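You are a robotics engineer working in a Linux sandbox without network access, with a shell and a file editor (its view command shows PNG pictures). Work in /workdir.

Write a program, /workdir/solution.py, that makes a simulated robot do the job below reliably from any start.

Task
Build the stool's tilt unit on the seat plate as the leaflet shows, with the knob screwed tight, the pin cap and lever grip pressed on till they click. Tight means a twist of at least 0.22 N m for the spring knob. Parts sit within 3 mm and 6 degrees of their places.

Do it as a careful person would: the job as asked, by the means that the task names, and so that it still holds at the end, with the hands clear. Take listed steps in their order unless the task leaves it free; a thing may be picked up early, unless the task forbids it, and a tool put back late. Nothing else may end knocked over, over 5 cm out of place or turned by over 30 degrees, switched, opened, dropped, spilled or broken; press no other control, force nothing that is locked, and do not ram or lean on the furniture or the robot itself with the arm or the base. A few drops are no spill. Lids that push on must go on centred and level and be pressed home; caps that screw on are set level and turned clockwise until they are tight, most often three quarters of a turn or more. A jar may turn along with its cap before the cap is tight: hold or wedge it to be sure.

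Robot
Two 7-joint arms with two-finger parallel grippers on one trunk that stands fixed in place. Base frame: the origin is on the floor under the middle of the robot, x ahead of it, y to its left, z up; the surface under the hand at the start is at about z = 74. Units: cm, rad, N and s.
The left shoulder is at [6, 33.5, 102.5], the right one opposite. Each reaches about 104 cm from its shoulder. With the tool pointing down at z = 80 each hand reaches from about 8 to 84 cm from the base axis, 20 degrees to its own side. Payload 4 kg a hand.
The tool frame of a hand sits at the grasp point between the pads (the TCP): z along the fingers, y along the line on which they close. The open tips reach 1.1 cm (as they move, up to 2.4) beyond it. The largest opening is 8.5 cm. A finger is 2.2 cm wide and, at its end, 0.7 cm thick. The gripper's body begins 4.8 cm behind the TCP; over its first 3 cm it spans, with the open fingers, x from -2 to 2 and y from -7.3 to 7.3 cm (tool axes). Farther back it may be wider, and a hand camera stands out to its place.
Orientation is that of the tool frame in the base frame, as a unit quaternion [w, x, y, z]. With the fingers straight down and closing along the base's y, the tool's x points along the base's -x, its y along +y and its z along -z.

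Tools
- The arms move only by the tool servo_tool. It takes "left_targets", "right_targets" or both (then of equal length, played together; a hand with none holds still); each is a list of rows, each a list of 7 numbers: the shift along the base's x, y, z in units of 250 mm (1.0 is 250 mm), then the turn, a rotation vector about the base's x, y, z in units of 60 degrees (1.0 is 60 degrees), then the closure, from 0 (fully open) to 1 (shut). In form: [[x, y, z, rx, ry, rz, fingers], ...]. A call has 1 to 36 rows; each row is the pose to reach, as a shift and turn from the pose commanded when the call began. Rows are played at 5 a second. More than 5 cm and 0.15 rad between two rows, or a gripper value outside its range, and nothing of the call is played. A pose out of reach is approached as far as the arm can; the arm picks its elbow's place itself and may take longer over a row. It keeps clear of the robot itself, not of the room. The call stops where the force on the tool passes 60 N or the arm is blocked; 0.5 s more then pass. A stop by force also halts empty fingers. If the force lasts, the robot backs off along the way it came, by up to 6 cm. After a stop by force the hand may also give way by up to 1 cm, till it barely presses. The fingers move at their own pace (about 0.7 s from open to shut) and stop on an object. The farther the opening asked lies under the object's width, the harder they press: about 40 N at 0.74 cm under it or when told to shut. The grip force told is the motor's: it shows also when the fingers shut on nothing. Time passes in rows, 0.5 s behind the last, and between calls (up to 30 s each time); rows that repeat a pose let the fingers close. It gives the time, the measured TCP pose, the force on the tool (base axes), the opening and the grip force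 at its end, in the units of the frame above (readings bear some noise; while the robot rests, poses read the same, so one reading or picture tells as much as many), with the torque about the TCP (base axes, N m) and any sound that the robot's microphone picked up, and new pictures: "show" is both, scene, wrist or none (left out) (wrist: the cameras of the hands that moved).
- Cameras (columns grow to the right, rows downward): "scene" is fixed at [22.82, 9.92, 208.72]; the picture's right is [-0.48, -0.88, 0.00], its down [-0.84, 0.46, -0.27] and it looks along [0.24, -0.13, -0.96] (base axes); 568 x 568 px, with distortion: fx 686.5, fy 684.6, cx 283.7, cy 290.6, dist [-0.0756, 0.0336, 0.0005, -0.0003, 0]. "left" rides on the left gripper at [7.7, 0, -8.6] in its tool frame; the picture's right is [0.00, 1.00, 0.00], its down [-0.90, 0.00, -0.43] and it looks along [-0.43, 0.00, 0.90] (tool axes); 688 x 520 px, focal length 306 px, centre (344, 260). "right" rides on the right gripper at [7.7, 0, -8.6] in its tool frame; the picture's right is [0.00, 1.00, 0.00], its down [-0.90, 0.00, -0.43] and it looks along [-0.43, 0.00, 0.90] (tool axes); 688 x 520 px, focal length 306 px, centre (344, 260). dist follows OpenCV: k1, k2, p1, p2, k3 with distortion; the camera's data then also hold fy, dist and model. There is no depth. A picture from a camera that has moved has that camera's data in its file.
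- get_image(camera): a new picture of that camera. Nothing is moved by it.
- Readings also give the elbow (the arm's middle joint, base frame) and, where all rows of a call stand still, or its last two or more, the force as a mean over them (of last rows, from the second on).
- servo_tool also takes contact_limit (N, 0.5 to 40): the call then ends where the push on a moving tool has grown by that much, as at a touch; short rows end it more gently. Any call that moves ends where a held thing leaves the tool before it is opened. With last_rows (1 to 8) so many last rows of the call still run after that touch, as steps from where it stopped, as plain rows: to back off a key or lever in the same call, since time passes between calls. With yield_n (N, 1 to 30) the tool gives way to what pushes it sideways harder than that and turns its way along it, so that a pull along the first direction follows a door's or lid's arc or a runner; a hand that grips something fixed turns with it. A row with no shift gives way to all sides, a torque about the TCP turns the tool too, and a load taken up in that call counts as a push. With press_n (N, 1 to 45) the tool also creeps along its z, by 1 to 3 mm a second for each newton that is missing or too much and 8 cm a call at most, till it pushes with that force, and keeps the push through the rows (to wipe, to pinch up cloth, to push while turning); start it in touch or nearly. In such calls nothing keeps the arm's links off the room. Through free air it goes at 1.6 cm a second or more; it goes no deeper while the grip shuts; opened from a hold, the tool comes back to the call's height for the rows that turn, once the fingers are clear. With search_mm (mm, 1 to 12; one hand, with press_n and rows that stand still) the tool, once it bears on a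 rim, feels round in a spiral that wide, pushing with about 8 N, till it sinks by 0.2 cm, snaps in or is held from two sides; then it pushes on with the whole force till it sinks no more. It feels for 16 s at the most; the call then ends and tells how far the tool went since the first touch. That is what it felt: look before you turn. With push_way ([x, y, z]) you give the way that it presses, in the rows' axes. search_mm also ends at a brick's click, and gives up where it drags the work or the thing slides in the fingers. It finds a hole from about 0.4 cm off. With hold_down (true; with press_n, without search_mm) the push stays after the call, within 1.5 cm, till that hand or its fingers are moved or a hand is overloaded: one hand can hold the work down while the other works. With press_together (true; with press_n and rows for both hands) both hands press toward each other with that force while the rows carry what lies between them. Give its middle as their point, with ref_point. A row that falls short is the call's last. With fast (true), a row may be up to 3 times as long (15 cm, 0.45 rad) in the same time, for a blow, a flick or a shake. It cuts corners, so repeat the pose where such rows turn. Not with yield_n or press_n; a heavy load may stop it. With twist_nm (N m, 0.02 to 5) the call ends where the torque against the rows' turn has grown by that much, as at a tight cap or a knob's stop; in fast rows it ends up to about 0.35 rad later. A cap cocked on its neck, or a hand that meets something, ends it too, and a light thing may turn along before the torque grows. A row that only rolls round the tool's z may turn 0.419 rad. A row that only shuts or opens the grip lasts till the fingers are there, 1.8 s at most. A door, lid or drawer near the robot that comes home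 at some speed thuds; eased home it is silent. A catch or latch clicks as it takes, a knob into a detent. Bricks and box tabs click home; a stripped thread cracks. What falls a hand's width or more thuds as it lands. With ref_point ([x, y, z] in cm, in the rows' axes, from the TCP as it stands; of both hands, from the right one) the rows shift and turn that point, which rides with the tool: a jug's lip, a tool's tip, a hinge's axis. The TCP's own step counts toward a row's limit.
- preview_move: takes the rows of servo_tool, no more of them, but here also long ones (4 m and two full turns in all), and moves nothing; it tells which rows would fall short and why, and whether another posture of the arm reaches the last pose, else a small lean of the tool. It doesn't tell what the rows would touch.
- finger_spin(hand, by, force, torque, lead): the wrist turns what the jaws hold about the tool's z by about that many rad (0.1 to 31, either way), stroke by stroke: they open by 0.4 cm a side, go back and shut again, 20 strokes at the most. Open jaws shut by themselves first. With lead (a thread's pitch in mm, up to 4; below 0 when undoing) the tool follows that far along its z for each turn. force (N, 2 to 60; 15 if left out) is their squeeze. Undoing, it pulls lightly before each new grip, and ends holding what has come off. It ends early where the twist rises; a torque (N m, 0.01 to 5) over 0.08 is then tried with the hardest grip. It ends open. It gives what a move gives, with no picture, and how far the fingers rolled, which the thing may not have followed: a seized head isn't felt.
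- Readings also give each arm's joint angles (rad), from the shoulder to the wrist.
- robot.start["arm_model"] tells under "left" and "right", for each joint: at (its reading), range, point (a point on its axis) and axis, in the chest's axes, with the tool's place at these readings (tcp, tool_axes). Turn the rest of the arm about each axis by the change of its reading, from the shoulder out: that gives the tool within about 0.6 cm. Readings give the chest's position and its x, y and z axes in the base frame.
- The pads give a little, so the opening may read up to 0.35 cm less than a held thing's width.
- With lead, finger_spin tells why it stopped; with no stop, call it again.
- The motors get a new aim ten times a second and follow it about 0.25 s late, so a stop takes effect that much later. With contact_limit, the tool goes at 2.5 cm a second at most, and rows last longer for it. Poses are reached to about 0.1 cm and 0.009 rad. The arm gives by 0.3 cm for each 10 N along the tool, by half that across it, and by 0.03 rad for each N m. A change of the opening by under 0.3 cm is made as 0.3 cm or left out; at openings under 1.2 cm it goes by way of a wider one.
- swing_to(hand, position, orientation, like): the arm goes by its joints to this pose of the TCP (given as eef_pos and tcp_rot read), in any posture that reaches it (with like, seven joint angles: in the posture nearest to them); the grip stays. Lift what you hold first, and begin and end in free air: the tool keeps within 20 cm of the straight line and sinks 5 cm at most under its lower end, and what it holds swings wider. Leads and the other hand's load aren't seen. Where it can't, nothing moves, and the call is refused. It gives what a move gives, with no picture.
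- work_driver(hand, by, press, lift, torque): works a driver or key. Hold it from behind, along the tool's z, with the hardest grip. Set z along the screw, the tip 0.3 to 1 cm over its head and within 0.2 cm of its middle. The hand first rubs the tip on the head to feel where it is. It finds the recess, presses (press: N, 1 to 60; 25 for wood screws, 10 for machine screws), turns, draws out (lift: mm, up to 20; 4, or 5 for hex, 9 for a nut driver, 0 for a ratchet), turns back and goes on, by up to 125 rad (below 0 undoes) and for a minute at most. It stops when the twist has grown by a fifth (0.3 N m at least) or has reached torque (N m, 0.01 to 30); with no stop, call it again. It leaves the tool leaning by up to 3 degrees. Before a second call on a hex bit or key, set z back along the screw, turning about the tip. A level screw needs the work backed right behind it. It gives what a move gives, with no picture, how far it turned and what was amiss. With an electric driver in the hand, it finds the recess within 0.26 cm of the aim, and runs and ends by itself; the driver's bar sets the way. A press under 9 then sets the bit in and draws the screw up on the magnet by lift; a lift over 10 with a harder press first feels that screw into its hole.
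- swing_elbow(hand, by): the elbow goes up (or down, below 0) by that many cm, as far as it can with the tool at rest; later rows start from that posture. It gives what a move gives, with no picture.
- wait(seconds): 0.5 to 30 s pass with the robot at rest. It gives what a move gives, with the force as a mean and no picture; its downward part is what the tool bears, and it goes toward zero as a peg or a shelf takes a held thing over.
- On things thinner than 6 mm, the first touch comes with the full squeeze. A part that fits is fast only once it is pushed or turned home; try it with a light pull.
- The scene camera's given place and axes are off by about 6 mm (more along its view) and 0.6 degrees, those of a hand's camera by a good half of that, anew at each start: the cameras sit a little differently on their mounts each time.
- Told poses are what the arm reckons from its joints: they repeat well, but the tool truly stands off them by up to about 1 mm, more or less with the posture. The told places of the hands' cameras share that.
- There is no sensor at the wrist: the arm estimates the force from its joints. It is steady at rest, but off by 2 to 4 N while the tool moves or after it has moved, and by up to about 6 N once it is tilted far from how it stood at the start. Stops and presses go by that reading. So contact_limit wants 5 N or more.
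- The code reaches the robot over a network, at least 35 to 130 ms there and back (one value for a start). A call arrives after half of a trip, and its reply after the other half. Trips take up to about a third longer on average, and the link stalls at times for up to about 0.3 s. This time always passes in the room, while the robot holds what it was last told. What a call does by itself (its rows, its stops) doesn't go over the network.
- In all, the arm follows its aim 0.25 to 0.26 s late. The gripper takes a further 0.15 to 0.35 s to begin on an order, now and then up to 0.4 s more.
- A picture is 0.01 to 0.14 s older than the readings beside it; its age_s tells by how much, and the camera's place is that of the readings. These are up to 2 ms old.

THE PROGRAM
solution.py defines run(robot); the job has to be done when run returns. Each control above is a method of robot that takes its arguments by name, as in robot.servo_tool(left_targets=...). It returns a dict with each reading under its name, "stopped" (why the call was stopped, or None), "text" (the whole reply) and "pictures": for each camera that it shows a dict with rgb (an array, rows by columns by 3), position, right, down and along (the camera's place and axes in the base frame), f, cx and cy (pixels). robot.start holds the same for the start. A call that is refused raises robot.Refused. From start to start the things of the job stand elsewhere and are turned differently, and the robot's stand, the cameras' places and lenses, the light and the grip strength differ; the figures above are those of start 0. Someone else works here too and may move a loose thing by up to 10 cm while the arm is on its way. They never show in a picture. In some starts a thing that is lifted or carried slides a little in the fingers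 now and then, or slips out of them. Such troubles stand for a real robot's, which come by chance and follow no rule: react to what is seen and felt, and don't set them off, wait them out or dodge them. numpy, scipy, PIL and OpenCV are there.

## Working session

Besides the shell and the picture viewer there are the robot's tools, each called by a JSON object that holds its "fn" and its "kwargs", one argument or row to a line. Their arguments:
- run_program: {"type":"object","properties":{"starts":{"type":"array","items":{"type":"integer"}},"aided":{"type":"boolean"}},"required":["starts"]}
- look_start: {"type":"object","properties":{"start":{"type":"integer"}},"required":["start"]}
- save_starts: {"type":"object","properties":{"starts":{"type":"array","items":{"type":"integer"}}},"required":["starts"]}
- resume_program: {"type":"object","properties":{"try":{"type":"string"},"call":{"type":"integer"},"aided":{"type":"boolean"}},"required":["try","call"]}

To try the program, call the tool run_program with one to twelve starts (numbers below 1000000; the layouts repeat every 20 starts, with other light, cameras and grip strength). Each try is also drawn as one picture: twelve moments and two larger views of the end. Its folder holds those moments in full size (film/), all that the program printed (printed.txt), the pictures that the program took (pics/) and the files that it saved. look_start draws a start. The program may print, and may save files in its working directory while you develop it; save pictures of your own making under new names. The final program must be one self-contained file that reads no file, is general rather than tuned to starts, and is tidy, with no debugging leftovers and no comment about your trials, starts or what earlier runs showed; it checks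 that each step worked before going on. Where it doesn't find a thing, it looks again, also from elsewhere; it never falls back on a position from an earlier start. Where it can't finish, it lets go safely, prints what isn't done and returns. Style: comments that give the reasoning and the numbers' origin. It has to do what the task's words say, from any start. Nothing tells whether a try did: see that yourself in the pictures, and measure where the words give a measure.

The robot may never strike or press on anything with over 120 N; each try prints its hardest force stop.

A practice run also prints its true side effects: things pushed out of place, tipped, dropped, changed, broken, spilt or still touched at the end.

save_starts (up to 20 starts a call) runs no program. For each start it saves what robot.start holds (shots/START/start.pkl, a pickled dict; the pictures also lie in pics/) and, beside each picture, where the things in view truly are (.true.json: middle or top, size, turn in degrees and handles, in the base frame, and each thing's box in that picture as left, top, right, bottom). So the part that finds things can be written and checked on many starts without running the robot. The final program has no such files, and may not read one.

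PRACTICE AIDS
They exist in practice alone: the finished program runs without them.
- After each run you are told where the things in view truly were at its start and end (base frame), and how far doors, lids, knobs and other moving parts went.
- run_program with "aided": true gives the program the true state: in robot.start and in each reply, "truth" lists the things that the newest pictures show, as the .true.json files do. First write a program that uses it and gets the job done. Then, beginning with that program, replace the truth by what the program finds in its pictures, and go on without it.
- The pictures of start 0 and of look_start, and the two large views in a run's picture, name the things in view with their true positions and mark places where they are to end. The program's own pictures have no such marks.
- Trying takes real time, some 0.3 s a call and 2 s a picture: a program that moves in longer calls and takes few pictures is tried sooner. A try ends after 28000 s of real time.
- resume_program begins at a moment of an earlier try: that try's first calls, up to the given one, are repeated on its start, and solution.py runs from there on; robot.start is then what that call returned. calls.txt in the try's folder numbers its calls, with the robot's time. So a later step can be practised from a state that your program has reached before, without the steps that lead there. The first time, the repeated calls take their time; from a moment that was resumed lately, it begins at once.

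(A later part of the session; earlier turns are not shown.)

```bash
cd /workdir && cat src/c_view.py src/d_find.py
```

```text
# ---------------------------------------------------------------- pictures

class View:
    """One picture of a hand camera, with the camera's pose and the hand that hides some of it."""

    def __init__(self, picture, hand, width, mount):
        self.rgb, self.hand, self.gripper = picture["rgb"], hand, Gripper.at(width)
        self.f = np.array([picture["f"], picture.get("fy", picture["f"])])
        self.centre = np.array([picture["cx"], picture["cy"]]) - 0.5
        if "dist" in picture:
            K = np.array([[self.f[0], 0, self.centre[0]], [0, self.f[1], self.centre[1]], [0, 0, 1]])
            self.rgb = cv2.undistort(self.rgb, K, np.array(picture["dist"], float))
        self.smooth = cv2.GaussianBlur(self.rgb.astype("f4"), (0, 0), 0.7)
        u, _, vt = np.linalg.svd(np.array([picture[k] for k in ("right", "down", "along")]).T)
        self.told = pose(picture["position"], u @ vt)
        self.told_tool = self.told @ inv(CAMERA)
        self.mount, self.error = mount, np.zeros(6)  # the camera's own offset, and the arm's at this pose
        self.paint, self.free = (None,), None  # maps worked out from the picture, kept for reuse
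        self.place()

    def place(self):
        self.T = self.told @ twist(self.error) @ twist(self.mount)
        self.tool = self.told @ twist(self.error) @ inv(CAMERA)
        self.back, self.eye = inv(self.T), self.T[:3, 3]

    def pixel(self, X):
        Y = apply(self.back, X)
        return Y[..., :2] / np.maximum(Y[..., 2:], 1) * self.f + self.centre

    def inside(self, uv):
        return ((uv > 2) & (uv < np.array(self.rgb.shape[1::-1]) - 3)).all(-1)

    def sees(self, X, others=(), margin=0.15):
        to_tool = inv(self.tool)
        seen = self.inside(self.pixel(X)) & ~self.gripper.hides(apply(to_tool, X), apply(to_tool, self.eye), margin)
        for body in others:
            seen[seen] = ~body.hides(X[seen], self.eye)
        return seen

    def match(self, body, reach, others=()):
        """Looks for each visible edge of the body within `reach` pixels to both sides of where it should be."""
        E, contour = body.shape.outline(apply(inv(body.T), self.eye))
        X = apply(body.T, E[:, :3])
        seen = self.sees(X, [b for b in others if b is not body])
        if seen.sum() < 6:
            return None
        E, contour, X = E[seen], contour[seen], X[seen]
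        uv = self.pixel(X)
        tangent = (self.pixel(X + 0.01 * E[:, 3:6] @ body.T[:3, :3].T) - uv) / 0.01
        length, tangent = norm(tangent, axis=1) * E[:, 12], unit(tangent)
        normal = tangent[:, ::-1] * [-1, 1]
        offsets = np.arange(-reach - 1.5, reach + 1.6, 0.5)
        across = uv[:, None] + offsets[:, None] * normal[:, None]
        colour = sum(cv2.remap(self.smooth, (across + k * tangent[:, None]).astype("f4"), None, cv2.INTER_LINEAR,
                               borderMode=cv2.BORDER_REPLICATE) for k in (-1, 0, 1)) / 3
        slope = norm(colour[:, 2:] - colour[:, :-2], axis=2)
        before, here, after, offsets = slope[:, :-2], slope[:, 1:-1], slope[:, 2:], offsets[2:-2]
        merit = ((here >= before) & (here > after)) * np.sqrt(here) * np.exp(-(offsets / reach) ** 2)
        best = np.arange(len(X)), merit.argmax(1)
        found = merit[best] > 0
        miss = offsets[best[1]] + 0.25 * (after - before)[best] / np.maximum((2 * here - before - after)[best], 1e-6)
        clear = found * here[best] ** 2 / (here[best] ** 2 + 6 ** 2)  # grain gives about 3 levels a pixel
        Y = apply(self.back, X)
        gain = normal * self.f / Y[:, 2:]
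        pull = np.c_[gain, -(gain * Y[:, :2]).sum(1) / Y[:, 2]]  # pixels for each cm along the camera's axes
        return dict(X=X, Y=Y, uv=uv, contour=contour, pull=pull, miss=miss * found, clear=clear,
                    share=np.minimum(length, 3) / 3 * np.where(contour, 1, 0.4 * np.sqrt(E[:, 13])))


ARM_SLACK = np.array([0.06] * 3 + [0.002] * 3)  # the told poses are off by up to 1 mm
MOUNT_SLACK = np.array([0.35, 0.35, 0.6] + [0.007] * 3)  # as told for the hand cameras; more along their view


def with_riders(bodies):
    return [b for body in bodies for b in (body, *body.riders)]


def adjust(views, bodies, reaches=(4, 3, 2, 1.5, 1.5), others=(), cameras=None, mounts=False):
    """Moves the bodies, within their slack, till their edges lie on those in the pictures.

    With `cameras` (a slack) each picture's pose may give too, and with `mounts` each camera's seat.
    It is a robust Gauss-Newton fit; an edge counts as found to 0.5 pixels.
    """
    starts, others = [b.T.copy() for b in bodies], list(dict.fromkeys([*with_riders(bodies), *others]))
    first_view, first_mount = len(bodies), len(bodies) + len(views)
    slot = lambda k: np.arange(6 * k, 6 * k + 6)
    for reach in reaches:
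        H, g = np.zeros((6 * first_mount + 12,) * 2), np.zeros(6 * first_mount + 12)

        def prior(k, slack, offset, axes=np.eye(3)):
            A = np.kron(np.eye(2), axes) / slack
            H[np.ix_(slot(k), slot(k))] += A @ A.T
            g[slot(k)] -= A @ A.T @ offset

        for k, (body, start) in enumerate(zip(bodies, starts)):
            prior(k, body.slack, np.r_[body.T[:3, 3] - start[:3, 3], rotvec(body.T[:3, :3] @ start[:3, :3].T)], body.axes)
        for k, view in enumerate(views):
            prior(first_view + k, *((1e-5, np.zeros(6)) if cameras is None else (cameras, view.error)))
        seats = {view.hand: view.mount for view in views}
        for k, hand in enumerate(HANDS):
            prior(first_mount + k, *((MOUNT_SLACK, seats[hand]) if mounts and hand in seats else (1e-5, np.zeros(6))))
        for (i, body), (k, view) in itertools.product(enumerate(bodies), enumerate(views)):
            for m in filter(None, (view.match(b, reach, others) for b in with_riders([body]))):
                pull = m["pull"] @ view.T[:3, :3].T
                camera = -np.c_[m["pull"], np.cross(m["Y"], m["pull"])]
                J = np.c_[pull, np.cross(m["X"] - body.T[:3, 3], pull), camera, camera]
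                weight = m["share"] * m["clear"] / (1 + (m["miss"] / (0.4 * reach)) ** 2) / 0.5 ** 2
                at = np.r_[slot(i), slot(first_view + k), slot(first_mount + HANDS.index(view.hand))]
                H[np.ix_(at, at)] += J.T @ (J * weight[:, None])
                g[at] += J.T @ (weight * m["miss"])
        x = np.linalg.solve(H, g).reshape(-1, 6)
        for body, dx in zip(bodies, x):
            body.move_to(pose(body.T[:3, 3] + dx[:3], turn(dx[3:]) @ body.T[:3, :3]))
        for hand in seats if mounts else ():
            seats[hand] += x[first_mount + HANDS.index(hand)]
        for view, dx in zip(views, x[first_view:]):
            view.error += dx
            view.place()


def agreement(views, body, others=()):
    """The share of the body's visible edges that the pictures show within a pixel, and how much edge that is."""
    found = list(filter(None, (view.match(b, 2, others) for view in views for b in with_riders([body]))))
    total = sum(m["share"].sum() for m in found)
    good = sum((m["share"] * m["clear"] * np.exp(-(m["miss"] / 1.1) ** 2)).sum() for m in found)
    return good / max(total, 1e-6), total


def find_plate(views, height):
    """The plate's rough pose: where the top view is grey just inside its outline and wooden just outside."""
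    cell = 0.4
    grid = np.stack(np.meshgrid(np.arange(35, 105, cell), np.arange(-50, 50, cell), height, indexing="ij"), -1)[:, :, 0]
    total, count = np.zeros(grid.shape[:2], "f4"), np.zeros(grid.shape[:2], "f4")
    for view in views:
        seen = view.sees(grid.reshape(-1, 3), margin=0.6).reshape(total.shape)
        colour = np.log(cv2.remap(view.smooth, view.pixel(grid).astype("f4"), None, cv2.INTER_LINEAR) + 8)
        blue = colour[..., 2] - colour[..., 0]
        total += seen * step(blue - np.median(blue[seen]) if seen.any() else blue, -0.2, 0.5)
        count += seen
    grey = np.where(count > 0, total / np.maximum(count, 1), 0.4).astype("f4")
    x, y = np.mgrid[-36:37, -36:37] * cell
    best = (-np.inf, None)
    for yaw in rad(np.arange(-30, 31, 2)):
        u, v = x * np.cos(yaw) + y * np.sin(yaw), y * np.cos(yaw) - x * np.sin(yaw)
        sides = []
        for out, along in ((u - 10, v), (-u - 10, v), (v - 8, u), (-v - 8, u)):
            kernel = np.where((abs(out) < 1.5) & (abs(along) < 6.5), -np.sign(out), 0)
            sides.append(cv2.filter2D(grey, -1, (kernel / abs(kernel).sum()).astype("f4")))
        score = np.min(sides, 0) + np.mean(sides, 0)
        if score.max() > best[0]:
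            best = score.max(), pose(grid.reshape(-1, 3)[score.argmax()] - SHEET * UP, turn(yaw * UP))
    return best[1]


# ---------------------------------------------------------------- finding the parts

def plane(plate, x, y, z, cell):
    """A level grid of points; the ranges and the height count from the plate's first place."""
    return apply(plate.home, np.stack(np.meshgrid(np.arange(*x, cell), np.arange(*y, cell), z, indexing="ij"), -1)[:, :, 0])


def sample(image, uv):
    return cv2.remap(image, uv.astype("f4"), None, cv2.INTER_LINEAR)


def paint_map(view, plate, paint):
    """From 0 to 1, where a paint shows. Colours are taken against the board's wood in the same
    picture, which removes the light and the camera's cast; the limits lie between the paints."""
    if view.paint[0] != paint:
        colour = np.log(view.smooth + 6)
        X = plane(plate, (-18, 21), (-30, 31), 0, 1.0).reshape(-1, 3)
        X = X[view.sees(X, margin=0.5) & (abs(X - plate.T[:3, 3])[:, :2] > [11, 9]).any(1)]
        pixels = sample(colour, view.pixel(X)[None])[0] if len(X) > 20 else colour[::8, ::8].reshape(-1, 3)
        pixels = pixels[np.argsort(pixels[:, 2] - pixels[:, 0])]
        r, light, b = np.moveaxis(colour - np.median(pixels[len(pixels) // 10:len(pixels) // 2], 0), 2, 0)
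        red, blue = r - light, b - light
        plain = step(red, 0.25, 0.1) * step(blue, -0.2, -0.05) * step(blue, 0.6, 0.45)
        grey = plain * step(blue, 0.05, 0.17)
        view.paint = paint, {
            "red": step(red, 0.3, 0.55) * step(blue, -0.2, -0.05), "blue": step(blue, 0.42, 0.58),
            "yellow": step(blue, -0.12, -0.3) * step(red, 0.32, 0.2),
            "black": plain * step(light, -0.4, -0.7) * np.maximum(grey, step(light, -0.9, -1.3)),
            "cloth": step(red, 0.15, 0.3) * step(blue, 0.05, -0.05), "pale": grey * step(light, -0.7, -0.3),
            "mirror": np.maximum(grey, plain * step(light, -0.2, -0.55))}[paint].astype("f4"), {}
    return view.paint[1]


PAINT = dict(stop="red", cap="blue", spring="yellow", pin="yellow", housing="black", knob="black", grip="black",
             seat="pale", disc="pale", rod="pale", sleeve="mirror")
EITHER_WAY_UP = ("stop", "sleeve", "spring", "disc")


def clues(view, plate, kind, at):
    """Four maps at about 10 pixels a cm near `at`: the edges (as cos and sin of twice their angle), the
    part's paint, and what fingers and leaflet leave free. Also the scale against the picture."""
    level = int(np.clip(round(2 * np.log2(view.f[0] / max(apply(view.back, at)[2], 5) / 10)), 0, 3))
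    painted, known = paint_map(view, plate, PAINT[kind]), view.paint[2]
    if view.free is None:
        v, u = np.mgrid[2:view.rgb.shape[0]:4, 2:view.rgb.shape[1]:4]
        rays = np.dstack([(np.dstack([u, v]) - view.centre) / view.f, np.ones(u.shape)]).reshape(-1, 3)
        free = view.sees(apply(view.T, rays * 20), margin=0.25)
        free &= ~Body(LEAFLET, plate.home).hides(apply(view.T, rays * 90), view.eye)
        view.free = free.reshape(u.shape).astype("f4")
    if level not in known:
        scale = 2 ** (-level / 2)
        small = cv2.resize(view.smooth, None, fx=scale, fy=scale, interpolation=cv2.INTER_AREA)
        fit = lambda image: cv2.resize(image, small.shape[1::-1], interpolation=cv2.INTER_AREA)
        dx, dy = (cv2.Sobel(small, -1, *order, scale=1 / 8) for order in ((1, 0), (0, 1)))
        edges = np.dstack([(dx * dx - dy * dy).sum(2), 2 * (dx * dy).sum(2)])
        edges = cv2.GaussianBlur(edges / ((dx * dx + dy * dy).sum(2, keepdims=True) + 9 ** 2), (0, 0), 0.9)
        maps = np.dstack([edges, fit(painted), np.ones(small.shape[:2], "f4")])
        known[level] = np.pad(maps * fit(view.free)[..., None], ((1, 1), (1, 1), (0, 0))), scale
    return known[level]


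def template_scores(views, plate, kind, T, shifts):
    """How well the part at T, moved by each of the shifts, fits the pictures' edges and paint."""
    shape, centre = SHAPES[kind], T[:3, 3]
    edge, paint, weight, count = np.zeros((4, len(shifts)))
    for view in views:
        maps, scale = clues(view, plate, kind, centre)
        points, share, inner = shape.sketch(apply(inv(T), view.eye))
        X = apply(T, np.vstack([points[:, :3], points[:, :3] + 0.01 * points[:, 3:], inner]))
        uv, n = (view.pixel(X) + 0.5) * scale + 0.5, len(points)
        tx, ty = unit(uv[n:2 * n] - uv[:n]).T
        moved = (view.pixel(centre + shifts) - view.pixel(centre)) * scale
        got = sample(maps, np.vstack([uv[:n], uv[2 * n:]]).astype("f4") + moved[:, None].astype("f4"))
        edge += got[:, :n, 0] @ (share * (ty * ty - tx * tx)) - got[:, :n, 1] @ (share * 2 * tx * ty)
        weight += got[:, :n, 3] @ share
        paint += got[:, n:, 2].mean(1)
        count += got[:, n:, 3].mean(1)
    return edge / (weight + 0.15) * (0.15 + paint / (count + 0.1))


def attitudes(kind):
    """The ways in which a part may lie, so finely spaced that its rim moves by about 0.7 cm between them."""
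    radius = SHAPES[kind].radius
    yaws = lambda tilt: np.linspace(0, 2 * np.pi, int(max(1, 2 * np.pi * max(radius, 1.7) * tilt / 0.7)), endpoint=False)
    if kind == "housing":
        return [turn(yaw * UP) @ turn(roll * EX) for yaw in yaws(1) for roll in rad([0, 90, 180, 270])]
    tilts = [90] if radius > 4 else np.arange(0, 91 if kind in EITHER_WAY_UP else 181, 22.5)
    return [turn(yaw * UP) @ turn(tilt * EY) for tilt in rad(tilts) for yaw in yaws(np.sin(tilt))]


def best_views(views, X, count):
    """The nearest of the pictures that show most of these points."""
    merit = [view.sees(X).mean() / norm(view.eye - X.mean(0)) for view in views]
    return [views[i] for i in np.argsort(merit)[::-1][:count] if merit[i] > 0]


def quality(views, plate, part, others):
    """From 0 to 1: are the part's edges there, and does it show its paint? Under 0.35 it isn't that part."""
    edges, amount = agreement(views, part, others)
    if part.kind == "rod":  # any long edge looks like the rod, but goes on beyond its ends
        edges -= max(agreement(views, Part("rod", part.T @ pose(z * UP)), others)[0] for z in (-14, 14)) / 2
    painted = []
    for view in views:
        X = apply(part.T, part.shape.sketch(apply(inv(part.T), view.eye))[2])
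        X = X[view.sees(X, [b for b in others if b is not part])]
        if len(X):
            painted.extend(sample(paint_map(view, plate, PAINT[part.kind]), view.pixel(X)[None])[0])
    return edges * step(amount, 0, 12) * step(np.mean(painted or 0), 0.1, 0.65)


def ground(plate, X):
    """The height of what lies under these points: the table, the board or the plate's sheet."""
    Y, Z = (apply(inv(T), X)[..., :2] for T in (plate.home, plate.T))
    on_board, on_plate = ((Y > BOARD[0]) & (Y < BOARD[1])).all(-1), (abs(Z) < [10, 8]).all(-1)
    return plate.T[2, 3] + BOARD_THICK * (on_board - 1.0) + SHEET * on_plate


def oddness(plate, kind, T):
    """A handicap for a slanting part: a small one if its middle hangs over an edge, else a large one."""
    if abs(np.sin(2 * rad(angle(T[:3, 2], UP)))) < 0.15:
        return 0
    under = ground(plate, apply(T, 1.2 * SHAPES[kind].cloud)).max()
    return 0.05 if under > ground(plate, T[:3, 3] + lattice([-0.3, 0.3], [-0.3, 0.3], [0])).min() else 0.15


def fitted(views, plate, kind, T, others, reaches=(5, 4, 3, 2.5, 2, 1.5)):
    """The part fitted from T on. One that stands or lies level stays so (a long one may slope a little),
    and it lies on the ground unless it is clearly higher, on a rest."""
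    tilt = 0.25 if oddness(plate, kind, T) else 0.02 if SHAPES[kind].radius > 4 else 0.001
    part = Part(kind, T, (0.4, 0.4, 0.4, tilt, tilt, 0.25))
    adjust(views, [part], reaches[:3], others)
    gap = part.cloud()[:, 2].min() - ground(plate, part.T[:3, 3])
    if tilt < 0.1 and gap < 0.65:
        part.T[2, 3], part.slack[2] = part.T[2, 3] - gap, 0.01
    adjust(views, [part], reaches[1:], others)
    if tilt > 0.1 and not oddness(plate, kind, part.T):
        z = part.T[:3, 2]
        level = swing(z, z * (UP if abs(z[2]) > 0.5 else 1 - UP)) @ part.T[:3, :3]
        return fitted(views, plate, kind, pose(part.T[:3, 3], level), others, reaches)
    return part


def right_way_round(views, plate, part, others):
    """Of a part and its twins turned end for end, the one that explains the most edge. Where the pictures
    can't tell, it lies as it is supplied: the way round in which it goes into the unit."""
    def merit(twin):
        share, amount = agreement(views, twin, others)
        return (share - 0.3) * amount * (1.15 if twin.T[2, 2] > 0.5 or twin.T[2, 2] > -0.5 and twin.T[1, 2] > 0.9 else 1)
    axes = () if part.kind in EITHER_WAY_UP else np.eye(3) if part.kind == "housing" else [EX]
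    twins, shifts = [part], np.outer(np.arange(-1.2, 1.3, 0.15), part.T[:3, 2])
    for T in (part.T @ pose(R=turn(np.pi * axis)) for axis in axes):
        T = shifted(T, shifts[template_scores(views, plate, part.kind, T, shifts).argmax()])
        twins.append(fitted(views, plate, part.kind, T, others))
    return max(twins, key=merit)


def guesses(views, plate, kind, others):
    """Rough poses of a part: for each attitude, where its paint and its rim show in a view from above.

    That view is the mean of the pictures, laid onto the level of the rim, where they all agree.
    """
    shape, cell, levels, found = SHAPES[kind], 0.4, {}, {}
    grid = plane(plate, (-26, 36), (-48, 38), 0, cell)
    hull = lambda X: cv2.convexHull(((X @ plate.home[:3, :3])[:, 1::-1] / cell).round().astype("i4"))
    unclaimed = np.ones(grid.shape[:2], "f4")
    for body in others:
        if body is not plate:
            cv2.fillConvexPoly(unclaimed, hull(body.cloud() - grid[0, 0]), 0)
    for R in attitudes(kind):
        X, half = shape.cloud @ R.T, int(shape.radius / cell) + 5
        wide = norm(X[:, :2], axis=1) > 0.9 * norm(X[:, :2], axis=1).max()
        level = max(round(2 * ((X[wide, 2].max() if abs(R[2, 2]) > 0.99 else 0) - X[:, 2].min())) / 2, 1.5 * (shape.radius > 4))
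        if level not in levels:
            total = 0
            for view in views:
                maps, scale = clues(view, plate, kind, apply(view.T, [0, 0, 30]))
                got = sample(maps, (view.pixel(grid + level * UP) + 0.5) * scale + 0.5)
                total = total + np.dstack([np.hypot(got[..., 0], got[..., 1]), got[..., 2:]])
            levels[level] = [total[..., k] / (total[..., 2] + 0.2) * unclaimed for k in (0, 1)]
        edge, paint = levels[level]
        inside = cv2.fillConvexPoly(np.zeros((2 * half + 1,) * 2, "f4"), hull(X) + half, 1)
        rim, around = inside - cv2.erode(inside, None), cv2.dilate(inside, None, iterations=3) - inside
        mean = lambda image, mask: cv2.filter2D(image, -1, mask / mask.sum())
        fit = mean(paint, inside) * (0.1 + mean(edge, rim) - mean(edge, around) + 0.3 * (1 - mean(paint, around)))
        peaks = np.flatnonzero((fit == cv2.dilate(fit, np.ones((9, 9)))) & (fit > 0.02))
        for i in peaks[np.argsort(-fit.flat[peaks])[:12 if abs(R[2, 2]) > 0.99 else 4]]:
            T = pose(grid.reshape(-1, 3)[i] - X[:, 2].min() * UP, R)
            found.setdefault(round(R[2, 2], 2), []).append((fit.flat[i] * (1 - 4 * oddness(plate, kind, T)), T))
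    return [T for alike in found.values() for _, T in sorted(alike, key=lambda g: -g[0])[:20 if kind == "housing" else 36]]


def find(views, plate, kind, others):
    """The part of this kind that fits the pictures best, and its quality; `others` are known already."""
    # It may lie on the table, on the board's edge, on the board, or up to 1.3 higher on a rest.
    shifts = lattice(np.arange(-0.8, 0.9, 0.2), np.arange(-0.8, 0.9, 0.2), [-0.9, -0.45, 0, 0.5, 1, 1.3])
    tried, chosen = [], {}
    for T in guesses(views, plate, kind, others):
        spot = tuple((T[:2, 3] / 2).round())
        if spot not in chosen:
            chosen[spot] = best_views(views, T[:3, 3] + lattice(*[[-1, 1]] * 3) * [1.5, 1.5, 0.5], 5)
        scores = template_scores(chosen[spot], plate, kind, T, shifts)
        tried.append((scores.max() * (1 - 2 * oddness(plate, kind, T)), shifted(T, shifts[scores.argmax()]), chosen[spot]))
    fits = []
    for _, T, seen in sorted(tried, key=lambda t: -t[0]):
        if len(fits) == 5:
            break
        core = apply(T, 0.7 * SHAPES[kind].cloud)
        if max(body.fills(core).mean() for body in others) < 0.2 and all(
                norm(T[:3, 3] - F[:3, 3]) > 1.5 or abs(T[:3, 2] @ F[:3, 2]) < 0.95 for _, F, _, _ in fits):
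            part = fitted(seen, plate, kind, T, others)
            fits.append((quality(seen, plate, part, others) - oddness(plate, kind, part.T), T, part, seen))
    if not fits:
        return None, 0
    score, _, part, seen = max(fits, key=lambda f: f[0])
    return right_way_round(seen, plate, part, others), score


def find_near(view, plate, part, others):
    """A part that should lie within 1.5 cm of its known place, and its quality, from one close picture."""
    tilt = 0.1 if oddness(plate, part.kind, part.T) else 0.002
    shifts, fits = lattice(*[np.arange(-1.5, 1.6, 0.15)] * 2, [0]), []
    for shift in (0, shifts[template_scores([view], plate, part.kind, part.T, shifts).argmax()]):
        seen = Part(part.kind, shifted(part.T, shift), (0.3, 0.3, 0.04, tilt, tilt, 0.1))
        adjust([view], [seen], (6, 4, 3, 2, 1.5, 1.5), others)
        fits.append((seen, quality([view], plate, seen, others)))
    return max(fits, key=lambda f: f[1])


def find_entered(views, plate, kind, place, others):
    """A part that sits in its place or part of the way in, and its quality."""
    fits = []
    for short in np.arange(-0.8 * (kind == "knob"), place.run, 0.4):
        part = Part(kind, shifted(place.T, -short * place.way), (0.15, 0.15, 0.15, 0.03, 0.03, 0.03))
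        seen = best_views(views, part.cloud()[::20], 3)
        adjust(seen, [part], (4, 3, 2), others)
        fits.append((part, quality(seen, plate, part, others)))
    return max(fits, key=lambda f: f[1])


def find_held(view, plate, part, others):
    """The part in the fingers, and the agreement of its edges. One picture hardly tells how far away it is,
    so it counts as lying where it was gripped, unless it has clearly slid or turned between the pads."""
    ray, closing = unit(part.T[:3, 3] - view.eye), view.tool[:3, 1]
    axes = np.c_[unit(np.cross(closing, ray)), closing, ray]

    def fit(T, depth, pitch):
        held = Part(part.kind, T, (0.1, 0.03, depth, 0.005, pitch, 0.005))
        held.axes = axes
        adjust([view], [held], (5, 4, 3, 2, 1.5, 1.5), others)
        return held, agreement([view], held, others)[0]

    still = fit(part.T, 0.012, 0.01)
    shifts = np.outer(np.arange(-1.5, 2.1, 0.1), -UP)
    tried = [(score, shifted(T, shift)) for pitch in rad(np.arange(-30, 31, 6))
             for T in [pose(part.T[:3, 3], turn(pitch * closing) @ part.T[:3, :3])]
             for score, shift in zip(template_scores([view], plate, part.kind, T, shifts), shifts)]
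    slid = max((fit(T, 0.06, 0.1) for T in (still[0].T, max(tried, key=lambda t: t[0])[1])), key=lambda f: f[1])
    note("held", still[1], slid[1], (slid[0].T[:3, 3] - part.T[:3, 3]) @ axes, np.degrees(rotvec(slid[0].T[:3, :3] @ part.T[:3, :3].T) @ closing))
    return slid if slid[1] > still[1] + 0.15 else still
```

```bash
cd /workdir && cat src/e_plan.py
```

```text
# ---------------------------------------------------------------- choosing grasps and paths

# Where along its own z a part is gripped, and how wide it is there.
ZONES = dict(stop=(-0.42, 0.42, 1.98), housing=(-1.5, 1.5, 5.2), pin=(3.15, 4.25, 1.78), cap=(-0.5, 0.8, 1.78),
             sleeve=(-1.85, 1.85, 3.4), seat=(-0.65, 0.05, 3.78), spring=(-1.8, 1.8, 3.05), disc=(-0.15, 0.15, 3.58),
             knob=(-1.25, 0.55, 4.55), rod=(-6.5, 1.5, 0.78), grip=(-1.8, 2.05, 1.76))
# The cradles under the parts that are supplied lying: from and to along the part. They are 2.4 wide
# and end 0.3 under its axis. The disc lies on a thin post.
CRADLES = dict(pin=[(2.3, 2.7), (-2.5, -2.1)], rod=[(4.5, 4.9), (-4.5, -4.1)], cap=[(-0.35, 0.65)],
               grip=[(1.05, 1.45), (-1.45, -1.05)])
NARROW, WIDE = 0.8, 2.2  # how much wider than a part the fingers open, in a tight spot and in the open
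GAP = 0.6  # between a part and what it is to go onto, when it is lined up


class Bench:
    """What stands on the table."""

    def __init__(self, plate):
        self.plate, self.leaflet = plate, Body(LEAFLET, plate.home)
        (x0, y0), (x1, y1) = BOARD
        rim = np.vstack([lattice(np.arange(x0, x1, 0.3), [y0, y1], [0]), lattice([x0], np.arange(y0, y1, 0.3), [0])])
        self.fixed = [apply(plate.home, rim)]
        self.loose, self.built = [], plate.riders

    def bodies(self, but=None):
        return [b for b in [self.plate, self.leaflet, *self.built, *self.loose] if b is not but]

    def points(self, but=None):
        """Points on all that stands out from the ground, and on the board's rim."""
        X = np.vstack([b.cloud() for b in self.bodies(but)])
        return np.vstack(self.fixed + [X[X[:, 2] > ground(self.plate, X) + 0.05]])

    def add_rest(self, part):
        """Notes the cradles or the post under a part that lies clear of the ground."""
        floor, axis = ground(self.plate, part.T[:3, 3]), part.T[:3, 2]
        if part.cloud()[:, 2].min() > floor + 0.65:
            frame = pose(part.T[:3, 3], np.c_[unit(np.cross(axis, UP)), axis, UP])
            heights = np.linspace(floor - part.T[2, 3], -0.3, 5)
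            for a, b in CRADLES.get(part.kind, ()):
                self.fixed.append(apply(frame, lattice(np.linspace(-1.2, 1.2, 9), np.linspace(a, b, 4), heights)))
            if part.kind == "disc":
                self.fixed.append(part.T[:3, 3] + lattice([-0.5, 0.5], [-0.5, 0.5], heights))

    def headroom(self, T, width):
        """How far a hand at T can go on along its z till it is about to touch the ground."""
        hand = Gripper.at(width)
        corners = apply(T, hand.corners)
        return (corners[:, 2] - ground(self.plate, corners) - hand.lift).min() / max(-T[2, 2], 0.1)

    def free_spots(self, part):
        """Spots on the board, well apart, where a part can be put down with room for the hand."""
        X = self.points(but=part)
        grid = apply(self.plate.home, lattice(np.arange(-16, 10), np.arange(-27, 28), [0]))
        ring = (part.shape.radius + 0.7) * unit(lattice([-1, 0, 1], [-1, 0, 1], [0]))
        level = (abs(ground(self.plate, grid[:, None] + ring) - grid[:, None, 2]) < 0.1).all(1)
        clear = cKDTree(X[X[:, 2] > grid[0, 2] + 0.4, :2]).query(grid[:, :2])[0] - part.shape.radius
        merit = np.where(level & (clear > 1), np.minimum(clear, 5) - 0.05 * grid[:, 0] - 0.04 * abs(grid[:, 1]), -np.inf)
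        spots = []
        while len(spots) < 5 and merit.max() > -np.inf:
            spots.append(grid[merit.argmax()])
            merit[norm(grid - spots[-1], axis=1) < 9] = -np.inf
        return spots

    def route(self, hand, A, B, width, load=np.zeros((0, 3))):
        """A path from A to B that keeps hand and load (points in the tool frame) 1.2 cm off everything, and
        no higher, so that a part that slips out doesn't fall far. The tool turns as it would if the joints
        went straight to their goal, which keeps them within their ranges."""
        X, gripper = self.points(), Gripper.at(width)
        tree = cKDTree(X)
        qa, qb = (posture(hand, within_reach(hand, T, 73))[0] for T in (A, B))
        reach = max(70.5, *(norm(T[:3, 3] - WRIST * T[:3, 2] - SHOULDER * [1, SIDE[hand], 1]) + 0.1 for T in (A, B)))
        shares = np.linspace(0, 1, int(max(norm(B[:3, 3] - A[:3, 3]) / 1.2, abs(qb - qa).max() / 0.08)) + 2)
        path = [A] + [pose((1 - s) * A[:3, 3] + s * B[:3, 3], tool_at(hand, qa + s * (qb - qa))[:3, :3])
                      for s in shares[1:-1]] + [B]
        raised = lambda T, z: within_reach(hand, pose([*T[:2, 3], z], T[:3, :3]), reach)

        def blocked(T):
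            low = apply(T, np.vstack([gripper.corners, load]))
            return ((low[:, 2] < ground(self.plate, low) + 1.2).any() or gripper.touches(apply(inv(T), X), 1.2)
                    or (tree.query(apply(T, load), distance_upper_bound=1.2)[0] < 2).any())

        heights = []
        for T in path:
            heights.append(T[2, 3])
            while blocked(raised(T, heights[-1])) and heights[-1] < self.plate.T[2, 3] + 25:
                heights[-1] += 0.7
        heights = np.max([np.r_[heights[1:], 0], heights, np.r_[0, heights[:-1]]], axis=0)
        heights = np.minimum(np.maximum.accumulate(heights), np.maximum.accumulate(heights[::-1])[::-1])
        return [raised(T, z) for T, z in zip(path, heights)] + [B]


class Place:
    """Where a part is to go on a base, and how. A grasp's tilt is the angle from the wrist's direction to the
    part's z, counted toward the camera."""

    def __init__(self, base, local, depth=0.9, way=-UP, tilt=None, hands=HANDS, strict=False, aside=False,
                 fall=0, settle=np.eye(4), backing=None):
        self.base, self.local, self.hands = base, local, hands
        self.run, self.local_way = depth + GAP, way  # how far it goes in, and which way in the base's axes
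        self.tilt, self.strict = tilt, strict  # the tilt that the camera likes; strict: no other will do
        self.aside = aside  # the hand keeps to its own side, since the other works opposite
        self.fall = fall  # how high above its place the part is let go
        self.settle = settle  # how it moves on from where it is put
        self.backing = backing  # a body and a point on it, where the left hand takes the push

    @property
    def T(self):
        return self.base.T @ self.local

    @property
    def way(self):
        return self.base.T[:3, :3] @ self.local_way

    def short(self, T):
        """How far a part at T has still to go."""
        return (self.T[:3, 3] - T[:3, 3]) @ self.way

    def entered(self, T):
        aside = norm(np.cross(self.T[:3, 3] - T[:3, 3], self.way))
        return aside < 0.4 and -1.2 < self.short(T) < self.run - GAP and abs(T[:3, 2] @ self.T[:3, 2]) > 0.96


class Plan:
    """A way to move a part to a place: the hand, the part's pose in it, the tool's poses at both ends, and
    the opening to come with."""

    def __init__(self, cost, part, place, hand, in_hand, pick, drop, opening):
        self.cost, self.part, self.place, self.hand = cost, part, place, hand
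        self.in_hand, self.pick, self.drop, self.opening = in_hand, pick, drop, opening


def holds(kind, tilt):
    """Grasps at one tilt. For each, the part's pose in the tool frame as the tips just come level with
    it, and the cost of the grip at depths of 0, 0.05, 0.1 ... from there."""
    z0, z1, width = ZONES[kind]
    tip, depths = fingertip(width), np.arange(0, 3.5, 0.05)
    faces = lattice(np.arange(-8, 8.1, 0.25) if kind == "housing" else [0], [0], np.linspace(z0, z1, 41))
    for spin in (0, np.pi) if kind == "housing" else (0,):
        R = turn((np.pi - tilt) * EY) @ turn(spin * UP)
        x, _, z = (faces @ R.T).T
        middle, half = (x.max() + x.min()) / 2, (x.max() - x.min()) / 2
        for side in middle + np.linspace(-1, 1, 5 + 2 * int(half * 1.5)) * (half + 0.7 - 0.6 * min(half / 2, 1)):
            under = abs(x - side) < 1.05
            first = z[under].min(initial=np.inf)
            inside = np.minimum(1.1 - abs(x[under] - side), depths[:, None] - (z[under] - first))
            if under.any():
                best, length = inside.max(1), (inside > 0.05).sum(1) * (z1 - z0) / 41 / (8 if kind == "housing" else 1)
                cost = 0.3 / np.maximum(best, 0.01) + 2 * step(length / min(z1 - z0, 1.8), 1, 0) ** 2 + 0.1 * abs(side)
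                yield pose([-side, 0, tip - first], R), np.where(best > 0.17, cost + 0.15 * depths, np.inf)


def stances(hand, kind, T, G, path):
    """The tool's poses that hold a part at T by G, turned about the part's axis, with their costs; the
    hand has to reach each of the shifts in `path` too."""
    found = []
    for spin in [0] if kind == "housing" else rad(np.arange(0, 360, 15 if abs(T[2, 2]) > 0.8 else 7.5)):
        S = T @ pose(R=turn(spin * UP))
        tool = S @ inv(G)
        lean = angle(tool[:3, 2], -UP)
        if lean < 63 and abs(tool[2, 1]) < 0.72:
            strain = max(posture(hand, shifted(tool, shift))[1] for shift in path)
            if strain < 6:
                found.append((0.5 * strain + (lean / 50) ** 2 + 3 * tool[2, 1] ** 2, S))
    return sorted(found, key=lambda f: f[0])


def plan_move(bench, part, start, place, limit):
    """The cheapest grasp under the limit that suits the part both at `start` and at its place, or None."""
    kind, width, goal, best = part.kind, ZONES[part.kind][2], shifted(place.T, place.fall * UP), None
    points = bench.points(but=part)
    proud = part.shape.cloud[(norm(part.shape.cloud[:, :2], axis=1) > width / 2 + 0.1) & (kind != "housing")]
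    around = lambda T: np.vstack([points[norm(points - T[:3, 3], axis=1) < 24], apply(T, proud)])
    here, there, corners = around(start), around(goal), Gripper.at(width).corners
    run = [-place.way * s for s in (0, place.run, place.run / 2)]
    room = lambda X, tool, w: Gripper.at(w).room(apply(inv(tool), X))
    lying = [start] + [start @ pose(R=turn(np.pi * EX))] * (kind in EITHER_WAY_UP)
    options, known = [], {}
    for tilt in [place.tilt] if place.strict else range(-180, 180, 10):
        off = 0 if place.tilt is None else min(abs((tilt - place.tilt + 180) % 360 - 180) / 35, 1.5)
        for hand, T, (G, costs) in itertools.product(place.hands, lying, holds(kind, rad(tilt))):
            options.append((off + costs.min(), hand, T, G, off + costs))
    for bound, hand, T, G, costs in sorted(options, key=lambda o: o[0]):
        grip_cost = lambda depth: costs[:max(int(depth / 0.05) + 1, 1)].min()
        ends = []
        for end, at, path in (("drop", goal, run[:2]), (id(T), T, [0, 3 * UP])):
            key = hand, end, tuple(G[:3, :3].round(3).flat), round(G[0, 3] / 2)
            if key not in known:
                known[key] = stances(hand, kind, at, G, path) if bound < limit and all(ends) else []
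            ends.append(known[key])
        if not all(ends):
            continue
        drops, picks = [], []
        for found, stands, least in ((drops, ends[0], ends[1][0][0]), (picks, ends[1], ends[0][0][0])):
            for cost, S in stands:
                if bound + cost + least > limit:
                    break
                tool = S @ inv(G)
                depth = bench.headroom(tool, width)
                if cost + least + grip_cost(depth) > limit or any(
                        c + grip_cost(d) < cost + grip_cost(depth) + 0.1 for c, d, *_ in found):
                    continue
                if found is picks:
                    depth = min(depth, *(room(here, tool, width + w) for w in (0, NARROW)))
                    found.append((cost + 0.7, depth, tool, width + NARROW))
                    found.append((cost, min(depth, room(here, tool, width + WIDE)), tool, width + WIDE))
                elif not place.aside or (SIDE[hand] * apply(inv(bench.plate.T) @ tool, corners)[:, 1]
                                         > 1.5 - 0.2 * corners[:, 2]).all():
                    depth = min(depth, room(there, tool, width + NARROW), *(room(there, shifted(tool, s), width) for s in run))
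                    found.append((cost, depth, tool))
            if not any(grip_cost(f[1]) < limit for f in found):
                break
        for (a, room_a, drop), (b, room_b, pick, opening) in itertools.product(drops, picks):
            cost = grip_cost(min(room_a, room_b))
            if a + b + cost < limit:
                limit, deeper = a + b + cost, pose(0.05 * np.argmax(costs == cost) * UP)
                best = Plan(limit, part, place, hand, inv(deeper) @ G, pick @ deeper, drop @ deeper, opening)
    return best


def stopovers(bench, part, place):
    """Places on the board from which a part may be gripped anew: set as in the unit, or on its side."""
    attitudes, goal = [], place.T[:3, :3]
    if part.kind == "housing" or goal[2, 2] > 0.9:
        attitudes += [goal] + [goal @ turn(np.pi / 2 * axis) for axis in (EX, -EX, EY, -EY)[:2 if part.kind == "housing" else 4]
                               if part.T[2, 2] < 0.7 and part.kind not in ("disc", "seat")]
    else:
        attitudes += [goal, turn(np.pi / 2 * UP) @ goal]
    for fall, R, spot in itertools.product((0, 0.7), attitudes, bench.free_spots(part)):
        T = pose(spot - (part.shape.cloud @ R.T)[:, 2].min() * UP, R)
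        yield Place(bench.leaflet, inv(bench.leaflet.T) @ T, fall=fall)


def plan_fetch(bench, kind, place):
    """The next move that brings a part of this kind to its place: straight there, or else to a stopover."""
    parts, best, limit = [part for part in bench.loose if part.kind == kind], None, 7.0
    for part in parts:
        best = plan_move(bench, part, part.T, place, limit) or best
        limit = best.cost if best else limit
    for part in parts:
        for stopover in stopovers(bench, part, place):
            if limit < 4.5:  # good enough
                return best
            second = plan_move(bench, part, stopover.T, place, limit - 1.5)
            first = second and plan_move(bench, part, part.T, stopover, limit - 1.5)
            if first:
                best, limit = first, max(first.cost, second.cost) + 1.5
    return best


def plan_room(bench, kind):
    """A move that takes the nearest neighbour away from a part that the fingers can't get at."""
    pairs = [(cKDTree(part.cloud()).query(other.cloud())[0].min(), other) for part in bench.loose if part.kind == kind
             for other in bench.loose if other is not part]
    for distance, other in sorted(pairs, key=lambda p: p[0]):
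        for spot in bench.free_spots(other) if distance < 5 and not oddness(bench.plate, other.kind, other.T) else ():
            T = pose(spot + (other.T[2, 3] - other.cloud()[:, 2].min()) * UP, other.T[:3, :3])
            plan = plan_move(bench, other, other.T, Place(bench.leaflet, inv(bench.leaflet.T) @ T), 7.0)
            if plan and norm(spot - other.T[:3, 3]) > 6:
                return plan


def plan_touch(bench, hand, point, way, lean):
    """A pose in which an edge of the shut fingertips bears on `point` along `way`, with the wrist leaning
    out to the hand's own side by `lean` degrees or more."""
    gripper, X, options = Gripper.at(0), bench.points(), []
    X = X[((X - point) @ way < -0.25) | (norm(X - point, axis=1) > 3)]  # all but the face to be touched
    X = X[X[:, 2] > bench.plate.T[2, 3] + SHEET + 0.1]
    for yaw, ahead, out in itertools.product((90, 270), range(0, 41, 10), range(lean, lean + 31, 10)):
        R = bench.plate.T[:3, :3] @ turn(-rad(ahead) * EY) @ aimed(yaw, 0, -out * SIDE[hand])
        corners = gripper.corners @ R.T
        T = pose(point - corners[corners @ way > (corners @ way).max() - 0.02].mean(0), R)
        inward = -(SIDE[hand] * corners @ bench.plate.T[:3, 1]).min()
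        options.append((posture(hand, T)[1] + (ahead / 30) ** 2 + (out - lean) / 20 + inward / 2, T))
    for cost, T in sorted(options, key=lambda o: o[0]):
        if cost < 12 and not any(gripper.touches(apply(inv(shifted(T, z * UP - 0.5 * way)), X), 0.3) for z in (0, 2, 4, 7)):
            return T
    raise Trouble("there is no room to steady the unit")
```

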